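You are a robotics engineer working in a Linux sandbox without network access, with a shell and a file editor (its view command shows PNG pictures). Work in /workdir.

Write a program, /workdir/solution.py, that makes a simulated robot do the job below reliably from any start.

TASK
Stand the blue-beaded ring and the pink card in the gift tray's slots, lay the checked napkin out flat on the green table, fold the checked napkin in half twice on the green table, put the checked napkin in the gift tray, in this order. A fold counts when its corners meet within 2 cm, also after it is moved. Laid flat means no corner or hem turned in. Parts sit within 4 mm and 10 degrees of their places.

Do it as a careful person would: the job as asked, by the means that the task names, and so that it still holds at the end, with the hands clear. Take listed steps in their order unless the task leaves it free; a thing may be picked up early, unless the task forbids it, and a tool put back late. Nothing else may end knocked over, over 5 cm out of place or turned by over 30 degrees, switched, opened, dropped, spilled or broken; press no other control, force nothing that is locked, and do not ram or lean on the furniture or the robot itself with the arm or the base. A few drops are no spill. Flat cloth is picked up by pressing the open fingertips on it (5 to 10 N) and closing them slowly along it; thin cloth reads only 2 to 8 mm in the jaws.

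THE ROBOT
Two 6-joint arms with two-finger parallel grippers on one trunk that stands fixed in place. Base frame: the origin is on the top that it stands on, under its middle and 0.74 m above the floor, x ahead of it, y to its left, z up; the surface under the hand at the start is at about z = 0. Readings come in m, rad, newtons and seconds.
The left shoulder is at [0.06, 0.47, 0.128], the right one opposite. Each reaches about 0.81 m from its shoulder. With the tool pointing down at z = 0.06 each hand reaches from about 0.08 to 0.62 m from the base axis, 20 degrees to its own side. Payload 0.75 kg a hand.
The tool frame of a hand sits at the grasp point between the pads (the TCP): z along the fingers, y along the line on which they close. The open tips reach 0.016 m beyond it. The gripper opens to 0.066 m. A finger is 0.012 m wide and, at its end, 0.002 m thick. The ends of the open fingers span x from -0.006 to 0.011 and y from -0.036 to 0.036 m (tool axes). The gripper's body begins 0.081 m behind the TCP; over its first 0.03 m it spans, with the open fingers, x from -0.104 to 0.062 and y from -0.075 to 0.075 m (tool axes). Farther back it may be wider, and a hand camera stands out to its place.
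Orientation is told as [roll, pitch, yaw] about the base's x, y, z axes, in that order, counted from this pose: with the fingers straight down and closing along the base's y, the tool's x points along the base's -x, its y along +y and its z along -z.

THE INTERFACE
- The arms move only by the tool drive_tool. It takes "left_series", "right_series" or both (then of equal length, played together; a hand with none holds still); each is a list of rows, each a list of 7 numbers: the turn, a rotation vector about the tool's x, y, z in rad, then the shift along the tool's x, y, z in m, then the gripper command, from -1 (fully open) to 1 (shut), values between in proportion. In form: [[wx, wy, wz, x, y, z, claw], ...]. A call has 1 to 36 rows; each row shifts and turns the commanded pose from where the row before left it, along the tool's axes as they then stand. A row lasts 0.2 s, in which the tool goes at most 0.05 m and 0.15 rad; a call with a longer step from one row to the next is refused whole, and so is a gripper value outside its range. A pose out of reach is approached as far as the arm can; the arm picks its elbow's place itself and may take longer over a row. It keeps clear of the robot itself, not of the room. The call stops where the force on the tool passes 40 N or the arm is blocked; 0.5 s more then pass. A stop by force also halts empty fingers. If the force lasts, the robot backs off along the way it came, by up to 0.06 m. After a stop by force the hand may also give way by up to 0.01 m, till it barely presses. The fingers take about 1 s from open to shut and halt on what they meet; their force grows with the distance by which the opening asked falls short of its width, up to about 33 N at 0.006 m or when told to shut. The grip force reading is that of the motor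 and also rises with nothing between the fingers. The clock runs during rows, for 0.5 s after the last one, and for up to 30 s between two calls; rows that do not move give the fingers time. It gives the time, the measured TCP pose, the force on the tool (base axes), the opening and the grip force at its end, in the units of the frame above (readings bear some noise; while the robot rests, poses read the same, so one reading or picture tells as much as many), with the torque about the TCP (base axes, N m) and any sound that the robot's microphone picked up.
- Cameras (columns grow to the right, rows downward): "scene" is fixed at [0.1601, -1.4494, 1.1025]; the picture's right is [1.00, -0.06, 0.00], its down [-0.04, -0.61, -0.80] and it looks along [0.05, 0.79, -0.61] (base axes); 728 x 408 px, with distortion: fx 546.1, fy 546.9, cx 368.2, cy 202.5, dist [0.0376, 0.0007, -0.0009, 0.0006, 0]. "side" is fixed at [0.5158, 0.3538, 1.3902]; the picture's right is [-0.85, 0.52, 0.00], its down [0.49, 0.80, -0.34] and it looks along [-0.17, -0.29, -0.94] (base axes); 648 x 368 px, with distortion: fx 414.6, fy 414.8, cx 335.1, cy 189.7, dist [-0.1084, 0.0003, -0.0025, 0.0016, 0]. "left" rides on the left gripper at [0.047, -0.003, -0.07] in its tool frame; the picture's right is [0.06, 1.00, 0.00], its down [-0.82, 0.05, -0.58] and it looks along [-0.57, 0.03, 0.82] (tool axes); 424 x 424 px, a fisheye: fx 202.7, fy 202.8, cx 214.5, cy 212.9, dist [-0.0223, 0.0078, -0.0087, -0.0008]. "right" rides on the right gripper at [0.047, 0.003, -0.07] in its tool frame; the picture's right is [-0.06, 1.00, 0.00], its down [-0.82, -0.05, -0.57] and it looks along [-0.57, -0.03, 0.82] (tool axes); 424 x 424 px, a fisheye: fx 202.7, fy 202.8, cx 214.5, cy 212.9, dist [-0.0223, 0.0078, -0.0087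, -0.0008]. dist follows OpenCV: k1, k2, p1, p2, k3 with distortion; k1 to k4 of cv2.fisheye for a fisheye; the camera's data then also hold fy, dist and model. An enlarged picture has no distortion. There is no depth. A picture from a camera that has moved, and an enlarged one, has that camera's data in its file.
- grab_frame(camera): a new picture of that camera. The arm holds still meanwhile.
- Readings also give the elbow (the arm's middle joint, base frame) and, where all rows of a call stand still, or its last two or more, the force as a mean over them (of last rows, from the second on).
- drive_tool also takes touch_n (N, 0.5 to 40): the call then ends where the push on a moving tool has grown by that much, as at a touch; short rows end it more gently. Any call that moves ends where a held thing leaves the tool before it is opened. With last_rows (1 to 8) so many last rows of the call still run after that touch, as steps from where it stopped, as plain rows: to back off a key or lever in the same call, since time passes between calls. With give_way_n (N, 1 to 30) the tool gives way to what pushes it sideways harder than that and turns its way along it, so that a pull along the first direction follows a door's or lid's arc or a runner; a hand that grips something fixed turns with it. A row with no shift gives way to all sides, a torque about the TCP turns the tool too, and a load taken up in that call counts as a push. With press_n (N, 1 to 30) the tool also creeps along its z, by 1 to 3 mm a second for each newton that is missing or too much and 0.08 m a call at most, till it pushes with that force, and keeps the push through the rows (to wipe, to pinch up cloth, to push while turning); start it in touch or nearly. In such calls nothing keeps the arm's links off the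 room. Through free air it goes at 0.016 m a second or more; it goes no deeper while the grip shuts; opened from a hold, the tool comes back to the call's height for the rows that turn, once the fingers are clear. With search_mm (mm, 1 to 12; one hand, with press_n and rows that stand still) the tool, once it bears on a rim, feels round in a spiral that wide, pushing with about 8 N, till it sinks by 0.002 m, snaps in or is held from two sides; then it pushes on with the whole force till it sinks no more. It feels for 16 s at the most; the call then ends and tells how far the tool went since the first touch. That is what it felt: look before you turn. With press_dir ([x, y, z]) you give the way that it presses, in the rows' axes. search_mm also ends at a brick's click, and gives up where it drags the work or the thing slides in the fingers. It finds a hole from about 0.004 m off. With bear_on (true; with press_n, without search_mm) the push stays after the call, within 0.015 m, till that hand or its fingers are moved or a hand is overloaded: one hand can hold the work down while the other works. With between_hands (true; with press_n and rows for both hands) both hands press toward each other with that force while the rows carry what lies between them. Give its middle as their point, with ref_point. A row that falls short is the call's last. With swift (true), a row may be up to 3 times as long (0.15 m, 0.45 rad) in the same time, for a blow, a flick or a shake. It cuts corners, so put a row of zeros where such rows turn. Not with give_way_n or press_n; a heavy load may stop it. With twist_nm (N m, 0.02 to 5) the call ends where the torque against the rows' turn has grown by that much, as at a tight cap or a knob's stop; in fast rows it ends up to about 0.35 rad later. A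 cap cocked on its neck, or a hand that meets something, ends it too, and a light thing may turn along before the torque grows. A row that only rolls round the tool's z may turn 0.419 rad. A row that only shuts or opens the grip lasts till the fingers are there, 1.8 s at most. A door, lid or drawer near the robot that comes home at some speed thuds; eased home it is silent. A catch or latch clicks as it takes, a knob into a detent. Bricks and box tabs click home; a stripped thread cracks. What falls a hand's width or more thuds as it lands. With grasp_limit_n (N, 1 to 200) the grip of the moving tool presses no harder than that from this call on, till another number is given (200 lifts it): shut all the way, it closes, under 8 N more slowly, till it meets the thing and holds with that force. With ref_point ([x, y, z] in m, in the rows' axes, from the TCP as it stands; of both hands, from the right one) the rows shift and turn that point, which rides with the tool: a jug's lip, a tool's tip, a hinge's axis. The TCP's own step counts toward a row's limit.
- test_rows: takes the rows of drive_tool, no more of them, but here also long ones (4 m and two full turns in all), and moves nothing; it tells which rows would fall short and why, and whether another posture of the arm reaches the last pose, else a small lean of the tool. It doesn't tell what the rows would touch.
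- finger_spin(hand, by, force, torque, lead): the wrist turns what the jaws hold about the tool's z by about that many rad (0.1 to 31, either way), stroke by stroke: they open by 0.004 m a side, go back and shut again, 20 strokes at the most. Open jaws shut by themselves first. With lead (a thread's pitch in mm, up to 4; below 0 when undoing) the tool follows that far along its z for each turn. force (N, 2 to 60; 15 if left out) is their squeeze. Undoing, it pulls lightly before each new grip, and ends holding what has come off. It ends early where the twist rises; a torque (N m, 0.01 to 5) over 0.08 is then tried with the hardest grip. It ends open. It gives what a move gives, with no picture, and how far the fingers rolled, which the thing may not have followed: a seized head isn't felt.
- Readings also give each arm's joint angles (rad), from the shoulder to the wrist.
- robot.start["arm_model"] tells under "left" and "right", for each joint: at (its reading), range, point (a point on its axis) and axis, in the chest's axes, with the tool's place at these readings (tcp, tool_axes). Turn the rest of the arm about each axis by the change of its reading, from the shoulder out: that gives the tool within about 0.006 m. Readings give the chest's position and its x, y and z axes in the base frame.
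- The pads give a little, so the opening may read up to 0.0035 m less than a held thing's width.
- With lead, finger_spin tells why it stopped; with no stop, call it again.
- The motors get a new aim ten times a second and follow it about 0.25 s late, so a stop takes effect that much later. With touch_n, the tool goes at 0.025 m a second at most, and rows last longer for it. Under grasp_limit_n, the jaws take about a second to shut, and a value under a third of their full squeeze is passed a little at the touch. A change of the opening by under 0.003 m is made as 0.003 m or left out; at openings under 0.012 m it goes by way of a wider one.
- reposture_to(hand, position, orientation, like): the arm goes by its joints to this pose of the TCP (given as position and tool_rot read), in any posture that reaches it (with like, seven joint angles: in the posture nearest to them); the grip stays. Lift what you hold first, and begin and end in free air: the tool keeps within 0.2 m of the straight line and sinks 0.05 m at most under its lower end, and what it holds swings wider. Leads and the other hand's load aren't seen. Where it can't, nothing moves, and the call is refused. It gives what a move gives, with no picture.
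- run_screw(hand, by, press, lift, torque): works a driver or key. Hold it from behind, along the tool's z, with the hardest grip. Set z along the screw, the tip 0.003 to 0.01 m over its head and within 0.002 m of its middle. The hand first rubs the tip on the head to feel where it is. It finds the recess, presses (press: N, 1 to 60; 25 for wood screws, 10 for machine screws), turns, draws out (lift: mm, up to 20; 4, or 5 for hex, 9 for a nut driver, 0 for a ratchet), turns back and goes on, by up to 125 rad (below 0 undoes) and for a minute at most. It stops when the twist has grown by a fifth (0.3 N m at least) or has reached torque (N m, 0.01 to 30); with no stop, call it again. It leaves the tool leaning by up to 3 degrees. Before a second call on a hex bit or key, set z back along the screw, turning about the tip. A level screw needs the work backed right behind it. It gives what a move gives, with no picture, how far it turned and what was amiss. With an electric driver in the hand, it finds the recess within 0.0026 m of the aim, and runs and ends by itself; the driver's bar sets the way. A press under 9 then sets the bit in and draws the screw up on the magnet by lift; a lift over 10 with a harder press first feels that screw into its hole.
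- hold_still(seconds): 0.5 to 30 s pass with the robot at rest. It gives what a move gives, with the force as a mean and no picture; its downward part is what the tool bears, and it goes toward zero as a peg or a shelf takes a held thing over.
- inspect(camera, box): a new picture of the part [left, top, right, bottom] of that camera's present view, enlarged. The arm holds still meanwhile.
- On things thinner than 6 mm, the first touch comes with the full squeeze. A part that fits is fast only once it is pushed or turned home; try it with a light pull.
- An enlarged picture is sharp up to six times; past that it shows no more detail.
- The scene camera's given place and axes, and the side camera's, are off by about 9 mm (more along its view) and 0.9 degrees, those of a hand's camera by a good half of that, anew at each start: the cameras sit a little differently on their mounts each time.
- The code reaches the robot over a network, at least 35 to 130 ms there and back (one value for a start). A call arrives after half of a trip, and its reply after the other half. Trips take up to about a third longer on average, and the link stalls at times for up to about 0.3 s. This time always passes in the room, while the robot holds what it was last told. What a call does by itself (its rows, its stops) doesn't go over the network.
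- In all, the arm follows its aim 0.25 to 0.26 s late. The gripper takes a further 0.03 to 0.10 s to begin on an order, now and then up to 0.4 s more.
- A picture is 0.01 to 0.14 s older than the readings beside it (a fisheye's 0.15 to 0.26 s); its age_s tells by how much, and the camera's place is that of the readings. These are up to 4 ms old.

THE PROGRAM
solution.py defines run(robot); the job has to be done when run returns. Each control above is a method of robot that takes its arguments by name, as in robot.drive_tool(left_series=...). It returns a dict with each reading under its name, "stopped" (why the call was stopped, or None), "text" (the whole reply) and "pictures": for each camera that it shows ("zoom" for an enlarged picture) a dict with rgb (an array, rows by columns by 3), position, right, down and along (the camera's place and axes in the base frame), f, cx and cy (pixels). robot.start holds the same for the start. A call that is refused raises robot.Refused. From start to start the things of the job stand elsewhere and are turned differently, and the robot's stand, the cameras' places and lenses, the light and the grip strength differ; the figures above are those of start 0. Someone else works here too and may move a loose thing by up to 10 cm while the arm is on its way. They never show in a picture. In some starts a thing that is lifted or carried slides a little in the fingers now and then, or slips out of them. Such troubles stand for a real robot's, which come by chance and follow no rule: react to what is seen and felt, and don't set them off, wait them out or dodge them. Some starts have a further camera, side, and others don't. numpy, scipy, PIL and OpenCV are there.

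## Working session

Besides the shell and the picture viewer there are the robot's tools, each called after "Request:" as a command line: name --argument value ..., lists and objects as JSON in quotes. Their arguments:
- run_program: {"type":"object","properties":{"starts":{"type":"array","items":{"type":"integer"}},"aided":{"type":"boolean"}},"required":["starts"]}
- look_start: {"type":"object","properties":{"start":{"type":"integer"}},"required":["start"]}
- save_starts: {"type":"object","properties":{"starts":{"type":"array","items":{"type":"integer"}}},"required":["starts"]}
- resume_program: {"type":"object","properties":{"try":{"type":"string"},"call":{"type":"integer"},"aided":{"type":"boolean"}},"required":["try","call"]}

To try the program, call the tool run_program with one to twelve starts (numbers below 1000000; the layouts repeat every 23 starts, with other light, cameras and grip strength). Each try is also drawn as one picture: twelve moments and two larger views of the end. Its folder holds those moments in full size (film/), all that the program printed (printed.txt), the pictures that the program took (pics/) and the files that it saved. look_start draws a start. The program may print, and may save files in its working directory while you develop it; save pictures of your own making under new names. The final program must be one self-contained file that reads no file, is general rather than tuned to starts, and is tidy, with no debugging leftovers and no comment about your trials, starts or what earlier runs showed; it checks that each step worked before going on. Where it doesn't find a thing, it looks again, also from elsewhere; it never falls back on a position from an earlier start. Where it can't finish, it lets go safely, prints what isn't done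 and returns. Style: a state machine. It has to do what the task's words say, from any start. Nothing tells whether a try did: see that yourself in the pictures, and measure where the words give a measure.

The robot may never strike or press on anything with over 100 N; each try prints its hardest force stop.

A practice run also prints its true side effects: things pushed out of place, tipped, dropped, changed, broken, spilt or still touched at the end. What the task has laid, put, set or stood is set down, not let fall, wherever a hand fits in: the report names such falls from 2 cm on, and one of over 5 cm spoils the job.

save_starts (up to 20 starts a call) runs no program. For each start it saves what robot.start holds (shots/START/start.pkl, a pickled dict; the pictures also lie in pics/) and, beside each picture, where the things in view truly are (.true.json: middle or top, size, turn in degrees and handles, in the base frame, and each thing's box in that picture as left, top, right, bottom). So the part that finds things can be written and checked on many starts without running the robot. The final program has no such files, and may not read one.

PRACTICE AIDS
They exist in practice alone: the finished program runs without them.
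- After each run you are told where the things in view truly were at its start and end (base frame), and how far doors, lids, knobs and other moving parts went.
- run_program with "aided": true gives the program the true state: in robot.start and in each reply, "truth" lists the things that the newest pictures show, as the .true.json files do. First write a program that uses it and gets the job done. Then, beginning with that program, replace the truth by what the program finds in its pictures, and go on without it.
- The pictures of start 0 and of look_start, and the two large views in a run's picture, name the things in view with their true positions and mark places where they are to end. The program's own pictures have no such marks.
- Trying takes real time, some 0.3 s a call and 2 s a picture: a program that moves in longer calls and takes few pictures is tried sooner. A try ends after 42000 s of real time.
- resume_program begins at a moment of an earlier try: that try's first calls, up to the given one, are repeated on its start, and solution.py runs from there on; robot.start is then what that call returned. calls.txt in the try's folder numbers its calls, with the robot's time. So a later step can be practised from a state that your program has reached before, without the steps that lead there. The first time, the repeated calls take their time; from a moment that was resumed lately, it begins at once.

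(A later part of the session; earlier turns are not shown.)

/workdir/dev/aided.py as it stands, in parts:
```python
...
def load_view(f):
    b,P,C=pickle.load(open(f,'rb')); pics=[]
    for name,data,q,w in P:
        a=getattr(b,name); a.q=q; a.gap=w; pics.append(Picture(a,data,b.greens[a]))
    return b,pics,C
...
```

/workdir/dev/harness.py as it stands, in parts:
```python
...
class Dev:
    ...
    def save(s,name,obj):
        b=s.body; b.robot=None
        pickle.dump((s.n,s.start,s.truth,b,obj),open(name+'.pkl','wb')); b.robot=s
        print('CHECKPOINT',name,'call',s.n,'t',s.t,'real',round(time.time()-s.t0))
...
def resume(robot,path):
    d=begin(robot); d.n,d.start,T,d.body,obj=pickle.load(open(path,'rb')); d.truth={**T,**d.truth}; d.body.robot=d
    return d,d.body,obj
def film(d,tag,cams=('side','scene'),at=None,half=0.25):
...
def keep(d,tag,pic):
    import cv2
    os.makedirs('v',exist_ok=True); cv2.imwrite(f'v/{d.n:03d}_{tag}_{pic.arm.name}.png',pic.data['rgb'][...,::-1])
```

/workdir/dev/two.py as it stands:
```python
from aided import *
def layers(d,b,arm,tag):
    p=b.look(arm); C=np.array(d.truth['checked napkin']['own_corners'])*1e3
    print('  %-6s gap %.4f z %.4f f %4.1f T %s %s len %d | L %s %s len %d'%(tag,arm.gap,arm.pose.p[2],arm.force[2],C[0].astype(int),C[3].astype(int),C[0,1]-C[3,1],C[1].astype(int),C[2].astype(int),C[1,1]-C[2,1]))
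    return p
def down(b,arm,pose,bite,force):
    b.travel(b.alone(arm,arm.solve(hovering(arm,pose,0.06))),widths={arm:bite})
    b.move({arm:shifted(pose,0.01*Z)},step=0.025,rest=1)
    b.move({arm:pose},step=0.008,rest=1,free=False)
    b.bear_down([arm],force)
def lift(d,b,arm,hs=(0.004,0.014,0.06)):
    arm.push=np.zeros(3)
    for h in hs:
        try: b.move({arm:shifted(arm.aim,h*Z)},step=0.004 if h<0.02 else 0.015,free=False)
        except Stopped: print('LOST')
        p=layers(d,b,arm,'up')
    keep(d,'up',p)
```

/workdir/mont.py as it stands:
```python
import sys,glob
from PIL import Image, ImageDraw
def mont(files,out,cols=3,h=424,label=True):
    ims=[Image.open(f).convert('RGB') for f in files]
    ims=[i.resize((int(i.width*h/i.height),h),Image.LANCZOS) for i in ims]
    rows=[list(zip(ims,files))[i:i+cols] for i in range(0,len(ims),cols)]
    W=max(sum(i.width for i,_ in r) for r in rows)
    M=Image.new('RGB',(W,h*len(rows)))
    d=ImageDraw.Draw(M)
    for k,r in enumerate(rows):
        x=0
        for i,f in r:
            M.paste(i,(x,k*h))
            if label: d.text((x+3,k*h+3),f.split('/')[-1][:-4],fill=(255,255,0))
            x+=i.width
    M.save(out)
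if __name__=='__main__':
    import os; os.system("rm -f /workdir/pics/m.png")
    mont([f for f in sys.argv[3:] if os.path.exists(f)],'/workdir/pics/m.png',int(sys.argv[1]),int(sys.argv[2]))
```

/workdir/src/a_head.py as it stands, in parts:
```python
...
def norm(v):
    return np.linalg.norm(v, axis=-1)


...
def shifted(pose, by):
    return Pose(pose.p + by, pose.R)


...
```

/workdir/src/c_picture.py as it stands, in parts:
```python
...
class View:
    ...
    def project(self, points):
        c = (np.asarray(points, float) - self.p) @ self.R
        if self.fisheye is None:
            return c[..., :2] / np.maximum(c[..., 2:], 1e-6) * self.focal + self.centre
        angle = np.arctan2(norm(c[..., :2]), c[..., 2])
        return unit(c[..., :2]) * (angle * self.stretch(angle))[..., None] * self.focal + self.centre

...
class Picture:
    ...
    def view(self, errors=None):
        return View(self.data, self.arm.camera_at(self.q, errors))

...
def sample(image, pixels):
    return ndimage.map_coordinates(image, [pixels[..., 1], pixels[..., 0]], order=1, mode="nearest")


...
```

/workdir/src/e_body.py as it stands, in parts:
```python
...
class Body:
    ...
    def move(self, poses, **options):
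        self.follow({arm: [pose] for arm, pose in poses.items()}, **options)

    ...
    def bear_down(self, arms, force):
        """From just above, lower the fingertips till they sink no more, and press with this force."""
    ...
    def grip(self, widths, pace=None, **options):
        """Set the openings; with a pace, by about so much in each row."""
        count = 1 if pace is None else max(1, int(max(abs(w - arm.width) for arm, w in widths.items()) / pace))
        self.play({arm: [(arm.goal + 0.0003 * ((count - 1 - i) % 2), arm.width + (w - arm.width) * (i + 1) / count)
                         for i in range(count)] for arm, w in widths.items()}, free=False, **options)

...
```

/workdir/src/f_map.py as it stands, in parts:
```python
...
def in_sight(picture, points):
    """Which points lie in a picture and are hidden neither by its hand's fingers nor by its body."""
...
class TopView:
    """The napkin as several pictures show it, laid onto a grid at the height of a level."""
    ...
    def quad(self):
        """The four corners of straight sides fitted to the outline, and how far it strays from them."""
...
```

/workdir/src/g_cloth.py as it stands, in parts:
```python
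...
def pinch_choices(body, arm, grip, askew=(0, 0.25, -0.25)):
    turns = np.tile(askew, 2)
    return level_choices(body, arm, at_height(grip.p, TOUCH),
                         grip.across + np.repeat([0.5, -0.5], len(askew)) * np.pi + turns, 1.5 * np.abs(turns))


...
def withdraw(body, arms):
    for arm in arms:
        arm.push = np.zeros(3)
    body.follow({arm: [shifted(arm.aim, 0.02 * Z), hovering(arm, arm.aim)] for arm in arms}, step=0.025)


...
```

View /workdir/pics/m.png

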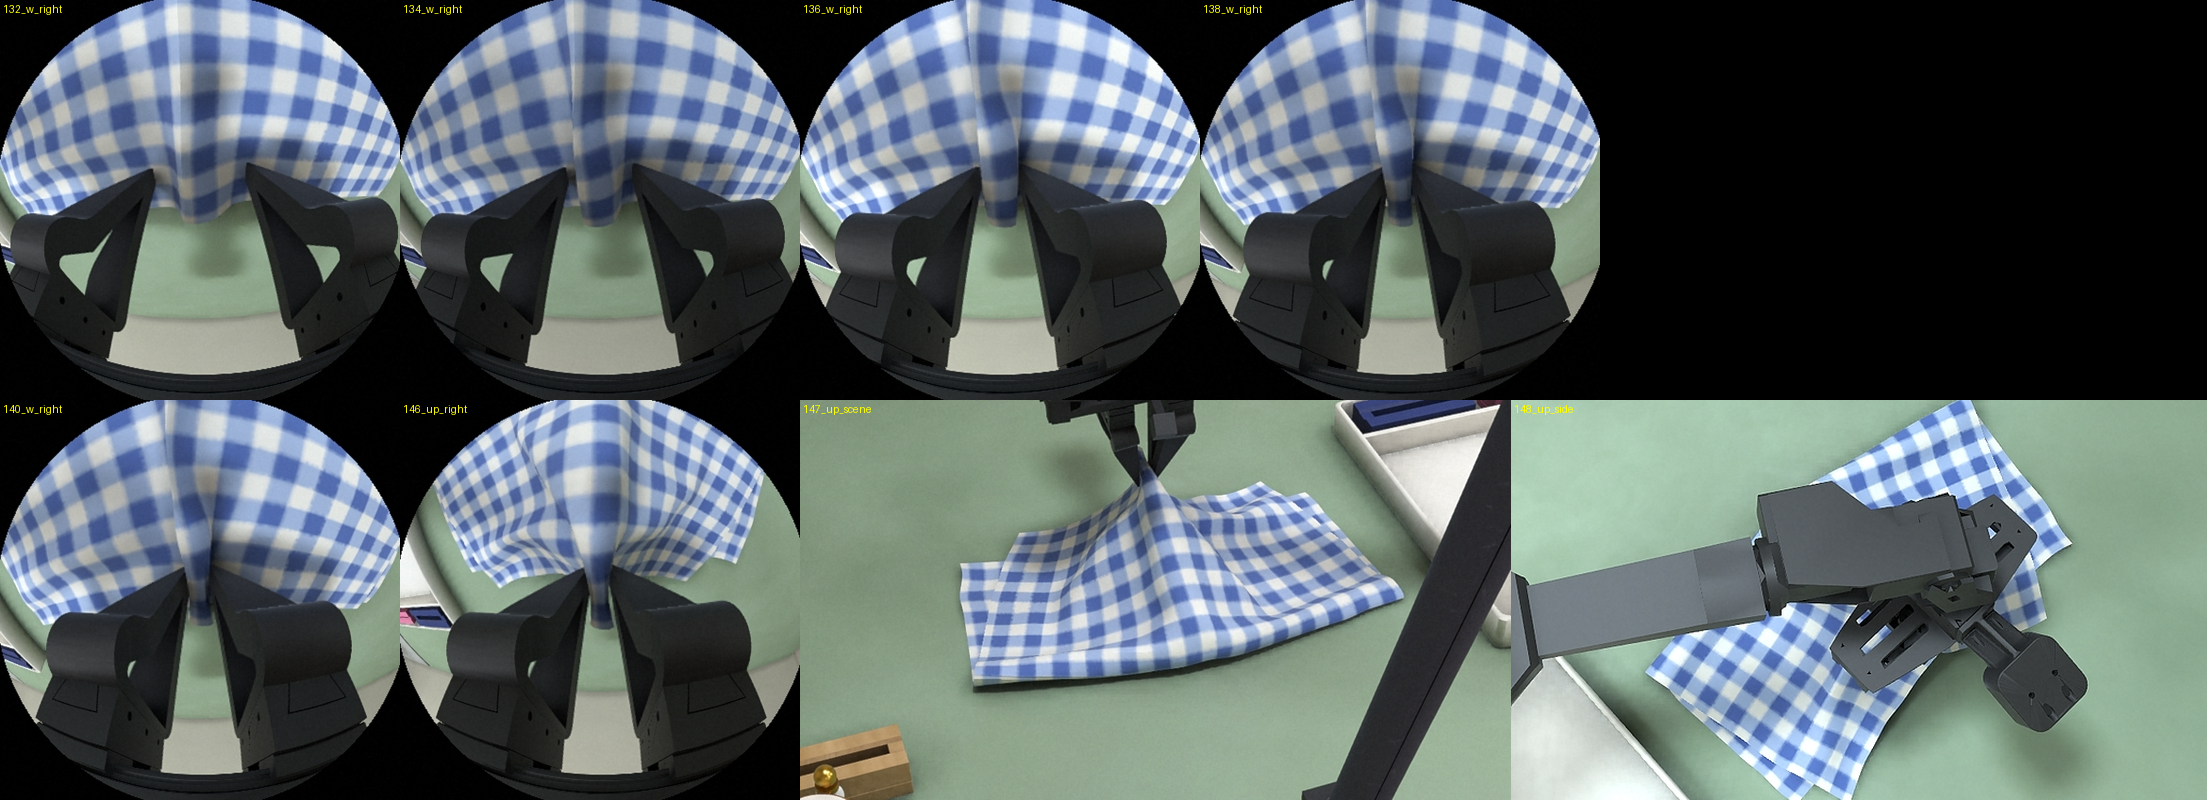

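```bash
cd /workdir; cat > solution.py <<'E'
import sys; sys.path.insert(0,'/workdir/dev')
from two import *
@guarded
def run(robot):
    d,b,q=resume(robot,'/workdir/runs/012_start6/fold0.pkl'); L,R=b.arms
    for y,skew,bite in((0.0,0.45,0.065),(-0.005,0,0.065),(0.0,-0.45,0.065),(0.005,0,0.05),(0.0,0.8,0.06),(-0.003,0.25,0.055)):
        x=0.392-0.014-abs(np.sin(skew))*bite/2
        pose=pinch_choices(b,R,Grip(np.array([x,y,0]),np.pi/2+skew),[0])[0].pose; print('TRY',y,skew,bite)
        down(b,R,pose,bite,4); layers(d,b,R,'down')
        b.grip({R:0.0},pace=0.006); keep(d,'w',layers(d,b,R,'shut'))
        if R.gap<0.007:
            lift(d,b,R,(0.018,0.04))
            b.move({R:shifted(pose,0.01*Z)},step=0.015,free=False); b.move({R:pose},step=0.008,free=False); b.bear_down([R],4)
        b.grip({R:bite},pace=0.01); layers(d,b,R,'open')
        withdraw(b,[R])
E
```

```text
(no output)
```

Request:
resume_program --try "012_start6" --call 124 --aided true

```text
start 6: the program ran to its end; ended at 317 s after 109 calls; force stops 0; side effects: none; picture: runs/017_start6/film.png
truly, at the start (base frame, m): blue-beaded ring middle [0.127, 0.292, 0.038], turned 159.0 degrees; pink card middle [0.236, 0.428, 0.038], turned -68.0 degrees; checked napkin middle [0.408, 0.293, 0.024], its own corners [[0.302, 0.297, 0.009], [0.389, 0.221, 0.001], [0.391, 0.221, 0.019], [0.433, 0.418, 0.003]], 19% lying open; green table top [0.33, 0.005, 0.0], turned -90.0 degrees; gift tray top [0.305, -0.33, 0.005], turned -90.0 degrees; card stand middle [0.237, 0.429, 0.013], turned -68.0 degrees; ring block middle [0.21, 0.275, 0.015], turned -90.0 degrees; gift tray middle [0.33, -0.33, 0.016], turned -90.0 degrees
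truly, at the end (base frame, m): blue-beaded ring middle [0.127, 0.292, 0.038], turned 159.0 degrees; pink card middle [0.236, 0.428, 0.038], turned -68.0 degrees; checked napkin middle [0.363, 0.022, 0.007], its own corners [[0.465, 0.128, 0.002], [0.444, 0.15, 0.001], [0.454, -0.095, 0.001], [0.45, -0.096, 0.002]], 40% lying open; green table top [0.33, 0.005, 0.0], turned -90.0 degrees; gift tray top [0.305, -0.33, 0.005], turned -90.0 degrees; card stand middle [0.237, 0.429, 0.013], turned -68.0 degrees; ring block middle [0.21, 0.275, 0.015], turned -90.0 degrees; gift tray middle [0.33, -0.33, 0.016], turned -90.0 degrees
```

```bash
cd /workdir; cat runs/017_start6/out.txt | cut -c1-250; python mont.py 6 300 runs/017_start6/v/*.png
```

```text
TRY 0.0 0.45 0.065
  down   gap 0.0643 z 0.0041 f 12.6 T [390 161   4] [ 393 -173    4] len 334 | L [390 168   1] [ 387 -173    1] len 341
  shut   gap 0.0044 z 0.0041 f  6.3 T [420 128   4] [ 415 -132    3] len 260 | L [419 137   1] [ 409 -144    1] len 281
  up     gap 0.0024 z 0.0167 f -5.2 T [421 124   4] [ 415 -133    5] len 257 | L [421 133   1] [ 409 -145    1] len 278
  up     gap 0.0024 z 0.0575 f -4.6 T [430 107   4] [ 420 -112    3] len 219 | L [430 115   1] [ 416 -131    1] len 246
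  open   gap 0.0646 z 0.0039 f 13.5 T [424 125   4] [ 411 -152    2] len 277 | L [429 126   1] [ 405 -167    1] len 293
TRY -0.005 0 0.065
  down   gap 0.0644 z 0.0044 f 12.6 T [423 126   5] [ 408 -157    2] len 283 | L [429 126   1] [ 405 -167    1] len 293
  shut   gap 0.0036 z 0.0063 f  5.8 T [432 101   5] [ 424 -129    2] len 230 | L [436  97   1] [ 411 -167    1] len 264
  up     gap 0.0036 z 0.0181 f -3.6 T [432 101   5] [ 426 -128    3] len 229 | L [436  97   1] [ 412 -168    1] len 265
  up     gap 0.0036 z 0.0578 f -4.1 T [434  96   4] [437 -97   1] len 193 | L [437  97   1] [ 428 -152    1] len 249
  open   gap 0.0644 z 0.0057 f  6.9 T [430 127   4] [441 -98   2] len 225 | L [433 127   1] [ 451 -123    1] len 250
TRY 0.0 -0.45 0.065
  down   gap 0.0648 z 0.0044 f 10.5 T [430 127   4] [ 428 -110    2] len 237 | L [433 128   1] [ 451 -123    1] len 251
  shut   gap 0.0036 z 0.0043 f  9.8 T [437 104   4] [ 425 -104    1] len 208 | L [436  99   1] [ 453 -119    1] len 218
  up     gap 0.0027 z 0.0166 f -4.3 T [437 103   4] [ 426 -103    1] len 206 | L [437  98   1] [ 453 -120    1] len 218
  up     gap 0.0027 z 0.0564 f -4.9 T [444  81   2] [429 -89   2] len 170 | L [440  99   1] [ 456 -105    1] len 204
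  open   gap 0.0646 z 0.0043 f  9.8 T [456 114   2] [ 437 -104    2] len 218 | L [450 126   1] [ 459 -113    1] len 239
TRY 0.005 0 0.05
  down   gap 0.0500 z 0.0047 f 13.4 T [455 114   3] [ 437 -105    2] len 219 | L [450 126   1] [ 459 -113    1] len 239
  shut   gap 0.0027 z 0.0046 f  4.1 T [460  98   3] [ 436 -106    2] len 204 | L [454 109   1] [ 457 -123    1] len 232
  up     gap 0.0027 z 0.0160 f -3.8 T [460  98   2] [ 436 -107    2] len 205 | L [454 109   1] [ 457 -123    1] len 232
  up     gap 0.0027 z 0.0559 f -3.1 T [467  85  14] [445 -87   2] len 172 | L [454 109   1] [ 457 -124    1] len 233
  open   gap 0.0495 z 0.0043 f  6.9 T [467 107   1] [454 -98   2] len 205 | L [451 134   1] [ 457 -119    1] len 253
TRY 0.0 0.8 0.06
  down   gap 0.0597 z 0.0040 f 11.7 T [467 107   2] [454 -99   3] len 206 | L [451 134   1] [ 457 -120    1] len 254
  shut   gap 0.0024 z 0.0041 f  8.5 T [467 117   2] [445 -65   2] len 182 | L [448 140   1] [454 -83   1] len 223
  up     gap 0.0022 z 0.0161 f -4.1 T [467 121   2] [448 -66   2] len 187 | L [447 143   1] [456 -83   1] len 226
  up     gap 0.0022 z 0.0544 f -4.4 T [466 123   2] [443 -42   2] len 165 | L [445 144   1] [454 -61   1] len 205
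  open   gap 0.0597 z 0.0043 f 13.0 T [467 122   2] [457 -94   2] len 216 | L [447 145   1] [ 465 -104    1] len 249
TRY -0.003 0.25 0.055
  down   gap 0.0553 z 0.0039 f  6.4 T [467 123   2] [457 -95   2] len 218 | L [447 146   1] [ 465 -104    1] len 250
  shut   gap 0.0027 z 0.0041 f  3.8 T [466 123   2] [437 -90   2] len 213 | L [447 146   1] [ 458 -105    1] len 251
  up     gap 0.0026 z 0.0162 f -4.8 T [466 124   2] [437 -90   2] len 214 | L [446 147   1] [ 458 -105    1] len 252
  up     gap 0.0026 z 0.0544 f -5.3 T [464 125   2] [429 -79   2] len 204 | L [443 147   1] [452 -92   1] len 239
  open   gap 0.0549 z 0.0042 f  7.9 T [465 128   2] [450 -95   2] len 223 | L [444 150   1] [454 -95   1] len 245
```

View /workdir/pics/m.png

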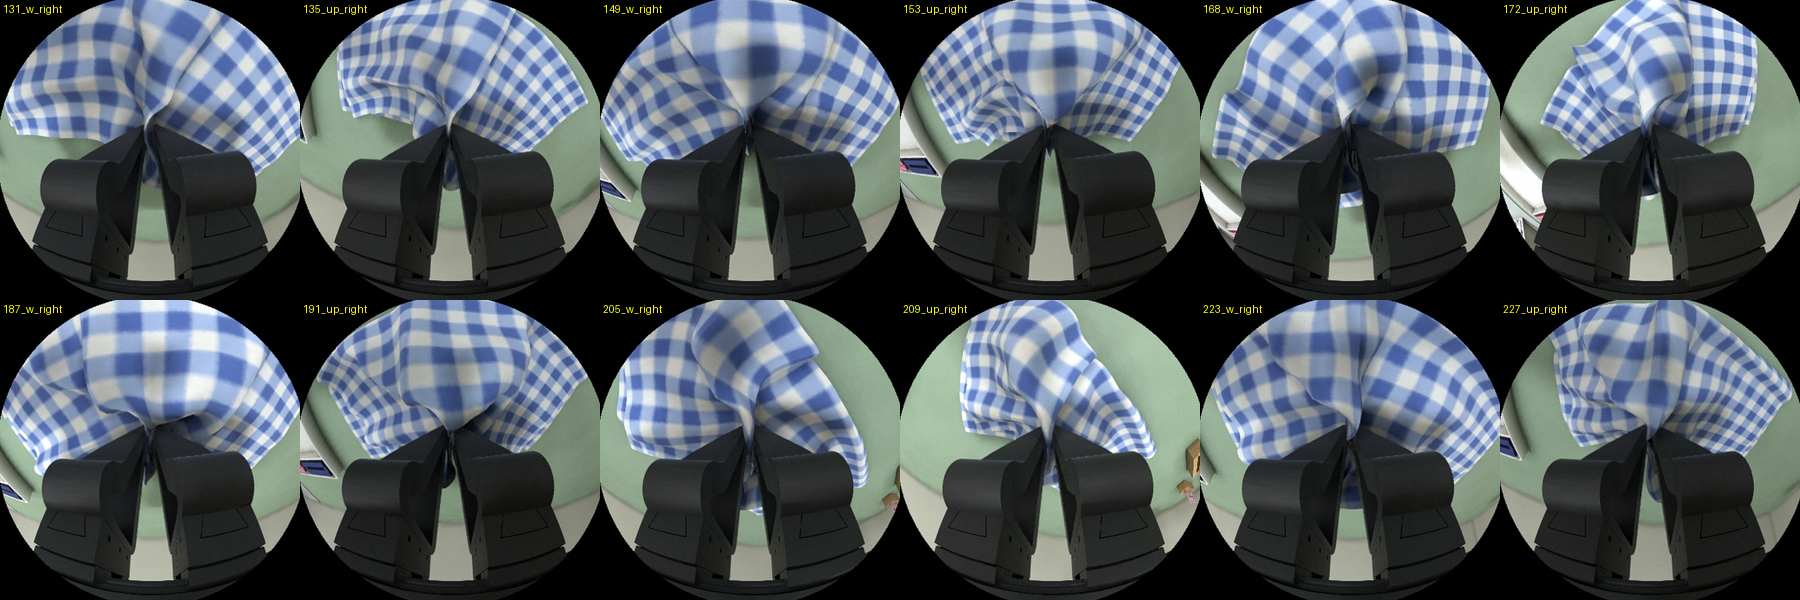

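```bash
cd /workdir; cat > solution.py <<'E'
import sys; sys.path.insert(0,'/workdir/dev')
from two import *
@guarded
def run(robot):
    d,b,q=resume(robot,'/workdir/runs/012_start6/fold0.pkl'); L,R=b.arms
    pose=pinch_choices(b,R,Grip(np.array([0.372,0.003,0]),np.pi/2),[0])[0].pose
    down(b,R,pose,0.065,4); layers(d,b,R,'down')
    b.grip({R:0.0},pace=0.006); keep(d,'w',layers(d,b,R,'shut'))
    d.save('wedge',pose)
    base=R.aim
    for a in (0.25,0.5,0,-0.25,-0.5,0):
        b.move({R:Pose(base.p,rot(a*Z)@base.R)},free=False); keep(d,'w',layers(d,b,R,'tw%.2f'%a))
        if R.gap<0.006: break
    b.move({R:base},free=False); layers(d,b,R,'back')
    lift(d,b,R,(0.018,0.04,0.06))
    film(d,'up',cams=('scene',),at=[0.33,0,0.03],half=0.15)
E
```

```text
(no output)
```

Request:
resume_program --try "012_start6" --call 124 --aided true

```text
start 6: the program ran to its end; ended at 218 s after 28 calls; force stops 0; side effects: gift napkin is still touched; picture: runs/018_start6/film.png
truly, at the start (base frame, m): blue-beaded ring middle [0.127, 0.292, 0.038], turned 159.0 degrees; pink card middle [0.236, 0.428, 0.038], turned -68.0 degrees; checked napkin middle [0.408, 0.293, 0.024], its own corners [[0.302, 0.297, 0.009], [0.389, 0.221, 0.001], [0.391, 0.221, 0.019], [0.433, 0.418, 0.003]], 19% lying open; green table top [0.33, 0.005, 0.0], turned -90.0 degrees; gift tray top [0.305, -0.33, 0.005], turned -90.0 degrees; card stand middle [0.237, 0.429, 0.013], turned -68.0 degrees; ring block middle [0.21, 0.275, 0.015], turned -90.0 degrees; gift tray middle [0.33, -0.33, 0.016], turned -90.0 degrees
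truly, at the end (base frame, m): blue-beaded ring middle [0.127, 0.292, 0.038], turned 159.0 degrees; pink card middle [0.236, 0.428, 0.038], turned -68.0 degrees; checked napkin middle [0.332, -0.002, 0.029], its own corners [[0.42, 0.024, 0.001], [0.406, 0.143, 0.007], [0.405, -0.147, 0.001], [0.439, -0.052, 0.001]], 40% lying open; green table top [0.33, 0.005, 0.0], turned -90.0 degrees; gift tray top [0.305, -0.33, 0.005], turned -90.0 degrees; card stand middle [0.237, 0.429, 0.013], turned -68.0 degrees; ring block middle [0.21, 0.275, 0.015], turned -90.0 degrees; gift tray middle [0.33, -0.33, 0.016], turned -90.0 degrees
```

```bash
cd /workdir; cat runs/018_start6/out.txt | cut -c1-250; python mont.py 5 300 runs/018_start6/v/*.png
```

```text
  down   gap 0.0643 z 0.0041 f 13.4 T [392 158   4] [ 393 -173    3] len 331 | L [392 165   1] [ 386 -174    1] len 339
  shut   gap 0.0100 z 0.0041 f  6.7 T [408 131   3] [ 409 -146    5] len 277 | L [406 143   1] [ 403 -148    1] len 291
CHECKPOINT wedge call 131 t 203.8 real 66
  tw0.25 gap 0.0099 z 0.0044 f  2.2 T [409 129   3] [ 409 -149    4] len 278 | L [407 141   1] [ 403 -149    1] len 290
  tw0.50 gap 0.0099 z 0.0044 f  3.3 T [409 125   8] [ 411 -150    4] len 275 | L [407 138   4] [ 404 -151    1] len 289
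  tw0.00 gap 0.0099 z 0.0044 f  2.8 T [410 125   4] [ 411 -150    5] len 275 | L [407 139   1] [ 405 -151    1] len 290
  tw-0.25 gap 0.0099 z 0.0044 f  3.3 T [411 126   3] [ 411 -148    9] len 274 | L [407 141   1] [ 405 -150    1] len 291
  tw-0.50 gap 0.0100 z 0.0044 f  2.7 T [412 127   4] [ 411 -141    6] len 268 | L [407 143   1] [ 405 -145    1] len 288
  tw0.00 gap 0.0099 z 0.0043 f  3.8 T [411 127   4] [ 410 -144    5] len 271 | L [407 143   1] [ 404 -146    1] len 289
  back   gap 0.0099 z 0.0043 f  2.6 T [411 127   4] [ 410 -144    5] len 271 | L [407 143   1] [ 404 -146    1] len 289
  up     gap 0.0099 z 0.0170 f -3.9 T [411 127   4] [ 409 -145    4] len 272 | L [407 143   1] [ 404 -147    1] len 290
  up     gap 0.0099 z 0.0573 f -3.1 T [424 108   1] [ 417 -137    1] len 245 | L [407 143   1] [ 405 -147    1] len 290
  up     gap 0.0099 z 0.1226 f -3.8 T [420  23   1] [439 -52   1] len 75 | L [406 143   7] [ 405 -147    1] len 290
```

View /workdir/pics/m.png

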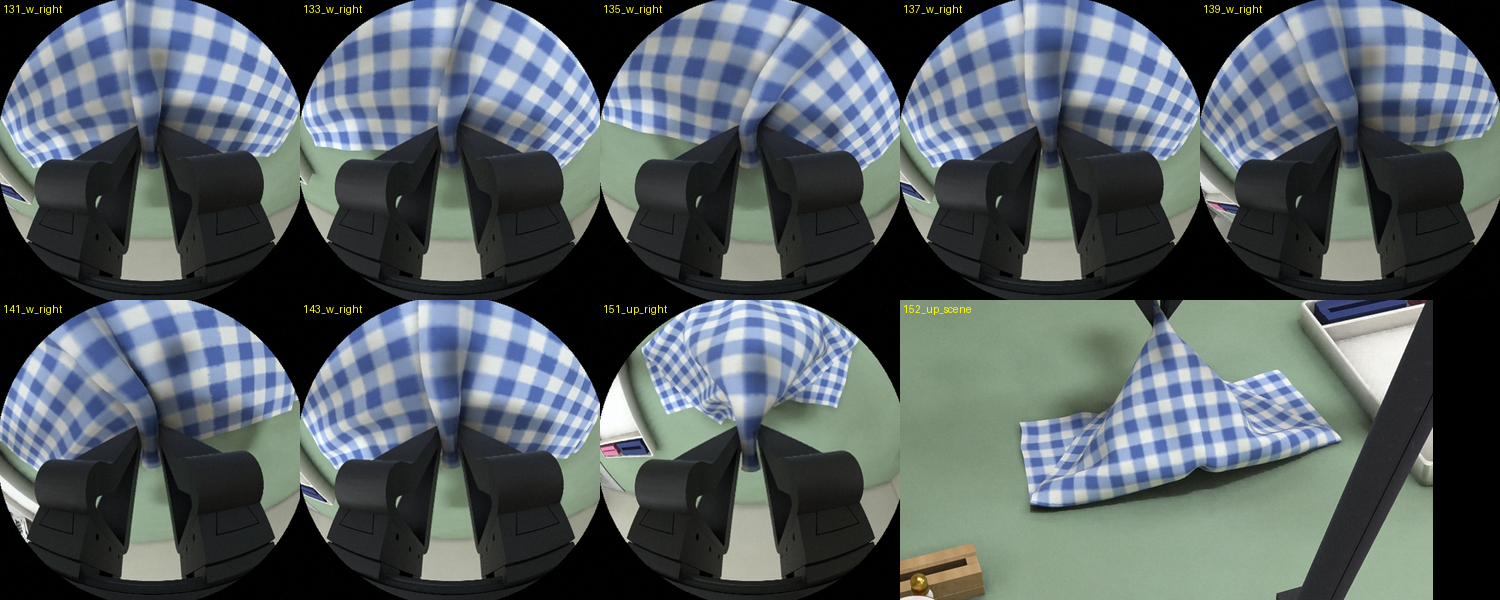

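```bash
cd /workdir; cat > solution.py <<'E'
import sys; sys.path.insert(0,'/workdir/dev')
from two import *
@guarded
def run(robot):
    d,b,pose=resume(robot,'/workdir/runs/018_start6/wedge.pkl'); L,R=b.arms
    R.push=np.zeros(3)
    b.grip({R:0.018})
    b.move({R:shifted(pose,0.006*Z)},free=False,rest=1); layers(d,b,R,'loose')
    b.grip({R:0.065}); keep(d,'w',layers(d,b,R,'open'))
    b.move({R:pose},step=0.008,rest=1,free=False); b.bear_down([R],4)
    b.grip({R:0.0},pace=0.006); keep(d,'w',layers(d,b,R,'shut'))
    lift(d,b,R,(0.018,0.04,0.06))
    film(d,'up',cams=('scene',),at=[0.33,0,0.03],half=0.15)
E
```

```text
(no output)
```

Request:
resume_program --try "018_start6" --call 131 --aided true

```text
start 6: the program ran to its end; ended at 219 s after 17 calls; force stops 0; side effects: gift napkin is still touched; picture: runs/019_start6/film.png
truly, at the start (base frame, m): blue-beaded ring middle [0.127, 0.292, 0.038], turned 159.0 degrees; pink card middle [0.236, 0.428, 0.038], turned -68.0 degrees; checked napkin middle [0.408, 0.293, 0.024], its own corners [[0.302, 0.297, 0.009], [0.389, 0.221, 0.001], [0.391, 0.221, 0.019], [0.433, 0.418, 0.003]], 19% lying open; green table top [0.33, 0.005, 0.0], turned -90.0 degrees; gift tray top [0.305, -0.33, 0.005], turned -90.0 degrees; card stand middle [0.237, 0.429, 0.013], turned -68.0 degrees; ring block middle [0.21, 0.275, 0.015], turned -90.0 degrees; gift tray middle [0.33, -0.33, 0.016], turned -90.0 degrees
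truly, at the end (base frame, m): blue-beaded ring middle [0.127, 0.292, 0.038], turned 159.0 degrees; pink card middle [0.236, 0.428, 0.038], turned -68.0 degrees; checked napkin middle [0.334, -0.002, 0.035], its own corners [[0.414, 0.0, 0.009], [0.416, 0.119, 0.007], [0.415, -0.126, 0.001], [0.434, -0.022, 0.001]], 36% lying open; green table top [0.33, 0.005, 0.0], turned -90.0 degrees; gift tray top [0.305, -0.33, 0.005], turned -90.0 degrees; card stand middle [0.237, 0.429, 0.013], turned -68.0 degrees; ring block middle [0.21, 0.275, 0.015], turned -90.0 degrees; gift tray middle [0.33, -0.33, 0.016], turned -90.0 degrees
```

```bash
cd /workdir; cat runs/019_start6/out.txt | cut -c1-250; python mont.py 5 400 runs/019_start6/v/*.png
```

```text
  loose  gap 0.0180 z 0.0062 f -4.0 T [408 132   3] [ 408 -149    4] len 281 | L [406 144   1] [ 402 -150    1] len 294
  open   gap 0.0646 z 0.0073 f -3.0 T [408 132   3] [ 408 -149    4] len 281 | L [406 144   1] [ 402 -150    1] len 294
  shut   gap 0.0078 z 0.0042 f  2.2 T [423  93   5] [ 420 -124    8] len 217 | L [417 116   2] [ 415 -126    1] len 242
  up     gap 0.0078 z 0.0160 f -4.2 T [424  96   2] [ 420 -125    6] len 221 | L [417 119   1] [ 415 -126    1] len 245
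  up     gap 0.0078 z 0.0563 f -4.2 T [432  81   1] [ 429 -110    1] len 191 | L [417 119   1] [ 415 -126    1] len 245
  up     gap 0.0078 z 0.1193 f -3.7 T [414   1   9] [434 -23   1] len 24 | L [416 119   7] [ 415 -126    1] len 245
```

View /workdir/pics/m.png

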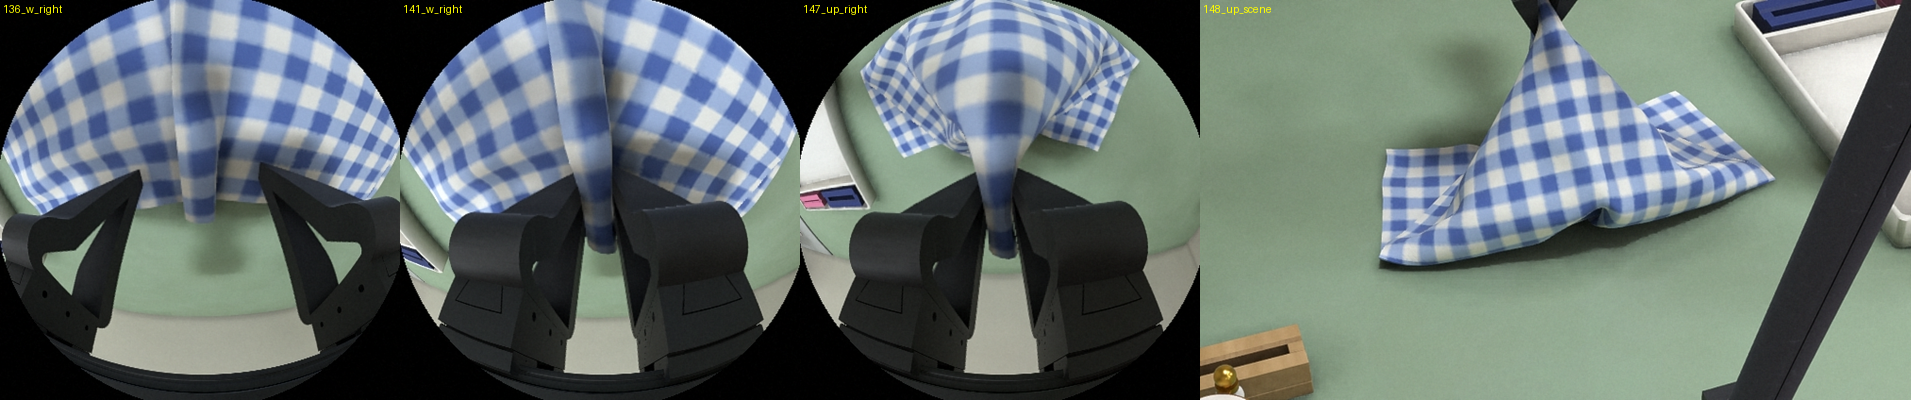

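```bash
cd /workdir; cat > dev/t_pat.py <<'E'
import sys; sys.path.insert(0,'/workdir/dev')
from aided import *
TopView.CELL=0.002
out=[]
for f in ('runs/012_start6/v/104_it0.pkl','runs/012_start6/v/124_fold0.pkl'):
    b,pics,C=load_view(f); tv=TopView(pics,b.room); q=tv.quad()[0]; print(q,C)
    for p in pics:
        n=680; m=int(n*norm(q[1]-q[0])/0.34); n2=int(680*norm(q[3]-q[0])/0.34)
        u,v=np.meshgrid(np.linspace(-0.05,1.05,m),np.linspace(-0.05,1.05,n2))
        P=(q[0]*((1-u)*(1-v))[...,None]+q[1]*(u*(1-v))[...,None]+q[2]*(u*v)[...,None]+q[3]*((1-u)*v)[...,None])
        px=p.view().project(P).astype(np.float32)
        im=cv2.remap(p.data['rgb'],px[...,0],px[...,1],cv2.INTER_CUBIC)
        cv2.imwrite(f'pics/pat{len(out)}.png',im[...,::-1]); out.append(1)
        g=sample(p.blue-p.red,px); ok=in_sight(p,P)&(u>0.02)&(u<0.98)&(v>0.02)&(v<0.98); g=(g-g[ok].mean())*ok
        for name,w in(('u',u),('v',v)):
            ks=np.arange(4,16,0.05); A=np.array([(g*np.exp(-2j*np.pi*k*(w-0.5))).sum() for k in ks]); i=np.abs(A).argmax(); print(name,'periods',ks[i].round(2),'phase at middle',np.degrees(np.angle(A[i])).round())
E
python dev/t_pat.py; python mont.py 2 600 pics/pat0.png pics/pat1.png pics/pat2.png pics/pat3.png
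```

```text
[[ 0.2177 -0.1703  0.002 ]
 [ 0.5614 -0.1913  0.002 ]
 [ 0.5761  0.1474  0.002 ]
 [ 0.2458  0.1745  0.002 ]] [[ 0.575  0.137  0.002]
 [ 0.247  0.166  0.001]
 [ 0.217 -0.17   0.002]
 [ 0.558 -0.194  0.009]]
u periods 13.95 phase at middle -146.0
v periods 14.05 phase at middle 170.0
u periods 13.95 phase at middle 160.0
v periods 14.1 phase at middle -169.0
[[ 0.2208  0.176   0.002 ]
 [ 0.2257 -0.1697  0.002 ]
 [ 0.3962 -0.1733  0.002 ]
 [ 0.3921  0.1707  0.002 ]] [[ 0.39   0.161  0.004]
 [ 0.39   0.168  0.001]
 [ 0.386 -0.174  0.001]
 [ 0.393 -0.173  0.003]]
u periods 14.0 phase at middle 173.0
v periods 7.05 phase at middle 2.0
u periods 14.05 phase at middle -159.0
v periods 7.0 phase at middle -47.0
```

View /workdir/pics/m.png

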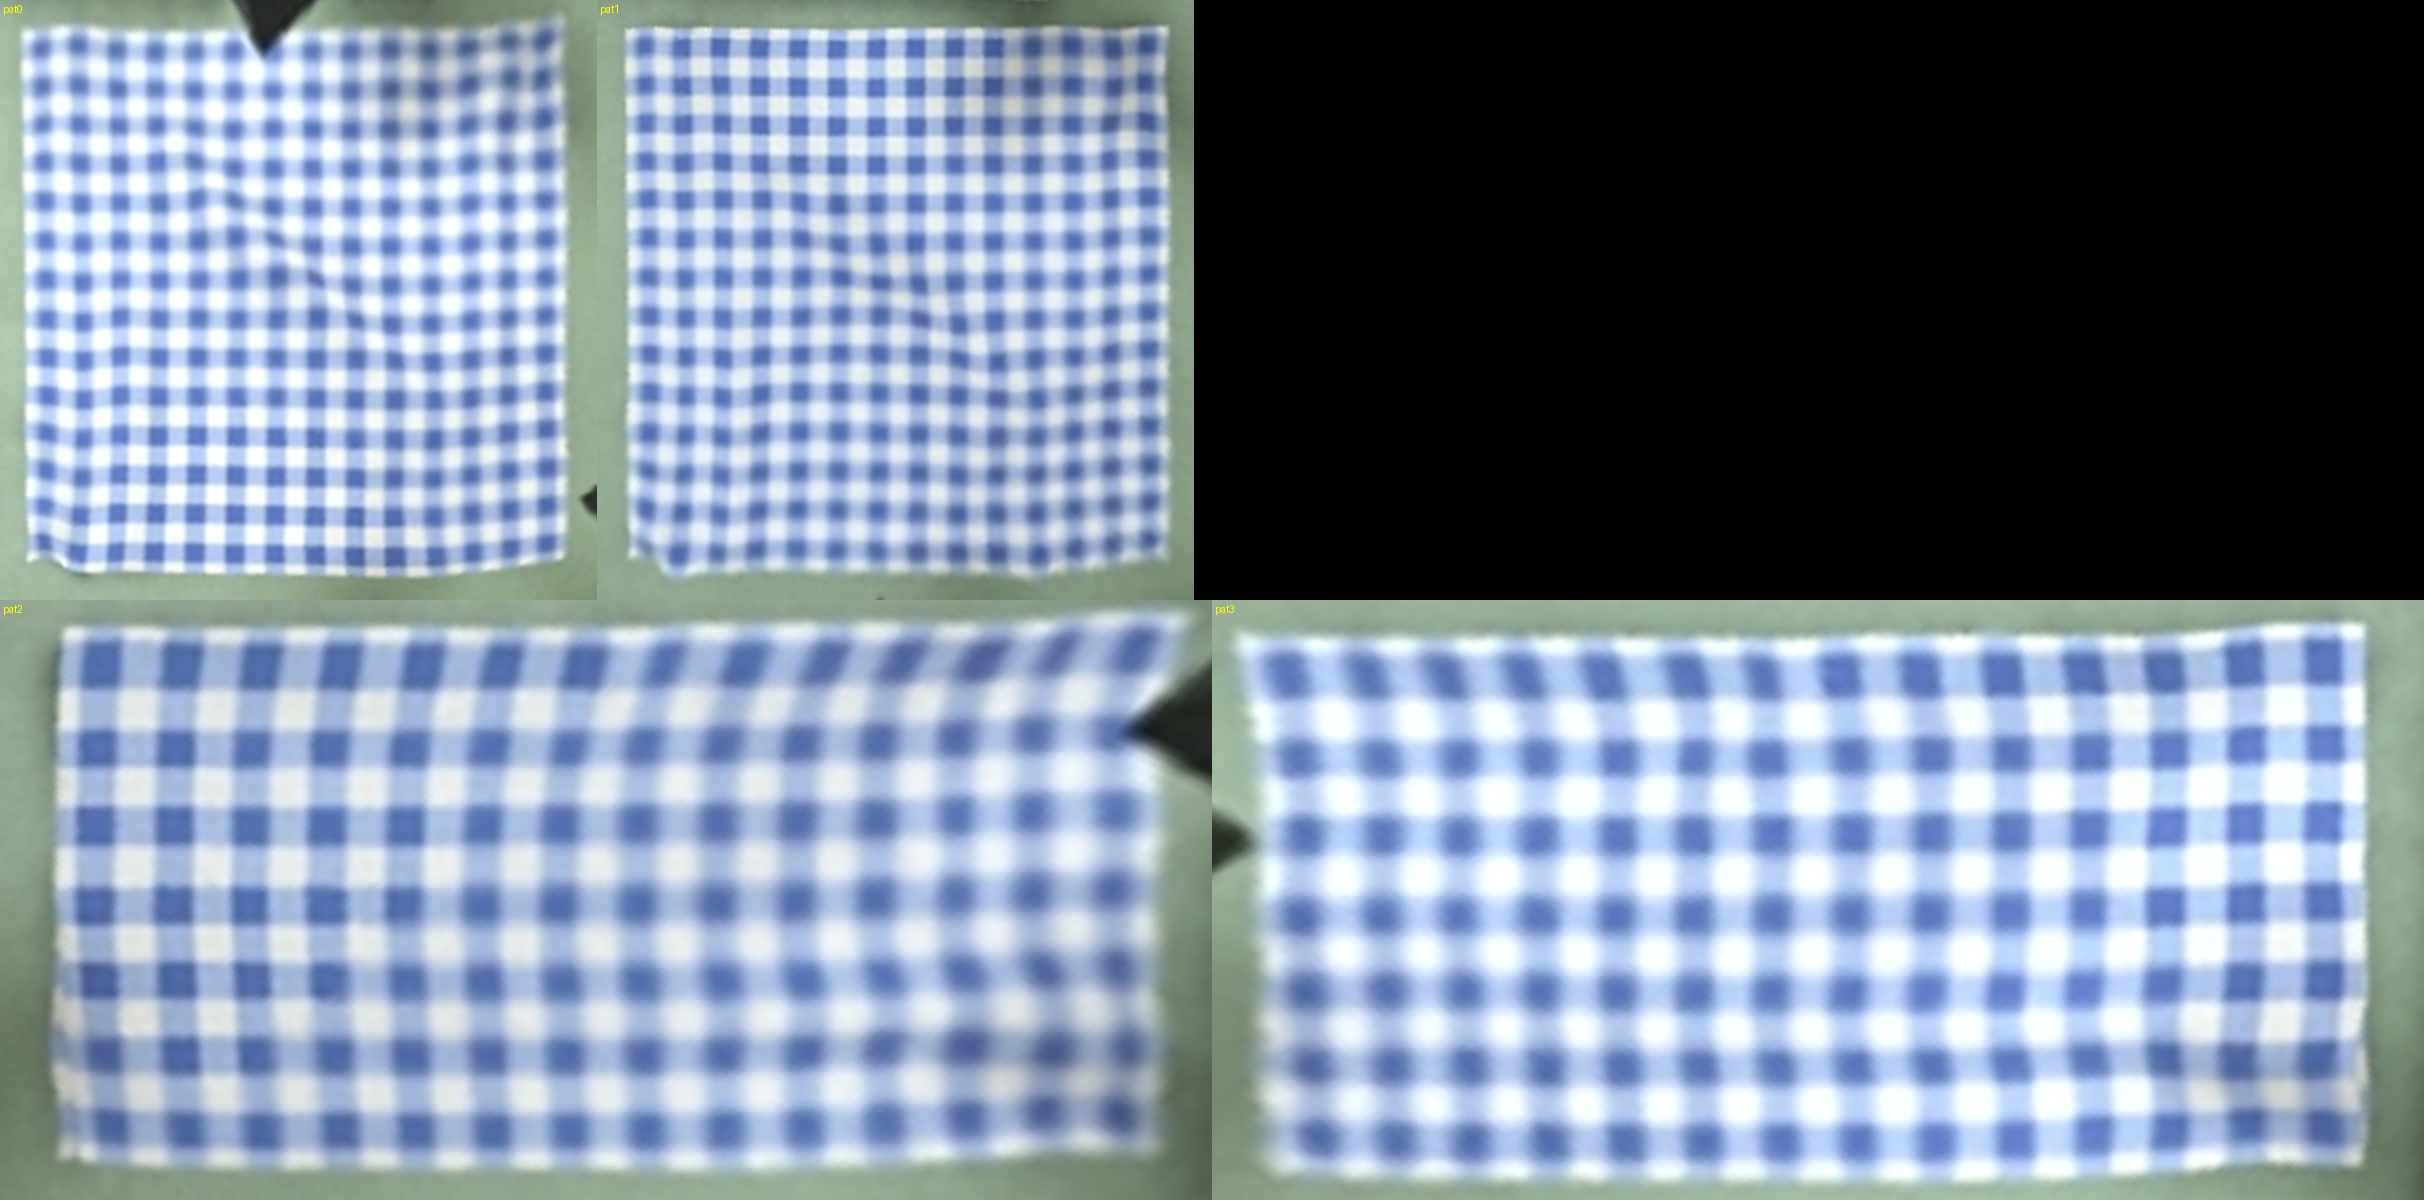

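```bash
cd /workdir; cat > solution.py <<'E'
import sys; sys.path.insert(0,'/workdir/dev')
from two import *
@guarded
def run(robot):
    d,b,q=resume(robot,'/workdir/runs/012_start6/fold0.pkl'); L,R=b.arms
    pose=pinch_choices(b,R,Grip(np.array([0.374,-0.002,0]),np.pi/2),[0])[0].pose
    down(b,R,pose,0.048,4); layers(d,b,R,'down')
    for w in (0.03,0.015,0.0):
        b.grip({R:w},pace=0.006); keep(d,'w',layers(d,b,R,str(w)))
    lift(d,b,R,(0.018,0.04,0.06))
    film(d,'up',cams=('scene',),at=[0.33,0,0.03],half=0.15)
E
```

```text
(no output)
```

Request:
resume_program --try "012_start6" --call 124 --aided true

```text
start 6: the program ran to its end; ended at 210 s after 18 calls; force stops 0; side effects: gift napkin is still touched; picture: runs/020_start6/film.png
truly, at the start (base frame, m): blue-beaded ring middle [0.127, 0.292, 0.038], turned 159.0 degrees; pink card middle [0.236, 0.428, 0.038], turned -68.0 degrees; checked napkin middle [0.408, 0.293, 0.024], its own corners [[0.302, 0.297, 0.009], [0.389, 0.221, 0.001], [0.391, 0.221, 0.019], [0.433, 0.418, 0.003]], 19% lying open; green table top [0.33, 0.005, 0.0], turned -90.0 degrees; gift tray top [0.305, -0.33, 0.005], turned -90.0 degrees; card stand middle [0.237, 0.429, 0.013], turned -68.0 degrees; ring block middle [0.21, 0.275, 0.015], turned -90.0 degrees; gift tray middle [0.33, -0.33, 0.016], turned -90.0 degrees
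truly, at the end (base frame, m): blue-beaded ring middle [0.127, 0.292, 0.038], turned 159.0 degrees; pink card middle [0.236, 0.428, 0.038], turned -68.0 degrees; checked napkin middle [0.332, -0.001, 0.046], its own corners [[0.429, 0.059, 0.007], [0.431, 0.059, 0.002], [0.422, -0.078, 0.001], [0.426, -0.074, 0.002]], 30% lying open; green table top [0.33, 0.005, 0.0], turned -90.0 degrees; gift tray top [0.305, -0.33, 0.005], turned -90.0 degrees; card stand middle [0.237, 0.429, 0.013], turned -68.0 degrees; ring block middle [0.21, 0.275, 0.015], turned -90.0 degrees; gift tray middle [0.33, -0.33, 0.016], turned -90.0 degrees
```

```bash
cd /workdir; r=$(ls -d runs/0*_start6 | tail -1); echo $r; cat $r/out.txt | cut -c1-250; python mont.py 5 360 $r/v/*.png
```

```text
runs/020_start6
  down   gap 0.0474 z 0.0042 f 14.6 T [390 162   4] [ 393 -173    3] len 335 | L [390 168   1] [ 386 -174    1] len 342
  0.03   gap 0.0301 z 0.0043 f  5.5 T [399 149   4] [ 403 -159    4] len 308 | L [400 155   1] [ 396 -160    1] len 315
  0.015  gap 0.0146 z 0.0043 f  6.3 T [407 138   4] [ 407 -154    4] len 292 | L [408 145   1] [ 401 -154    1] len 299
  0.0    gap 0.0036 z 0.0043 f  7.9 T [408 136   4] [ 407 -153    4] len 289 | L [410 143   1] [ 401 -154    1] len 297
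  up     gap 0.0020 z 0.0163 f -3.5 T [408 135   4] [ 407 -153    4] len 288 | L [410 141   1] [ 401 -154    1] len 295
  up     gap 0.0020 z 0.0558 f -4.2 T [415 121   5] [ 415 -137    6] len 258 | L [417 126   1] [ 410 -139    1] len 265
  up     gap 0.0020 z 0.1187 f -3.4 T [429  59   6] [426 -74   2] len 133 | L [431  59   1] [422 -78   1] len 137
```

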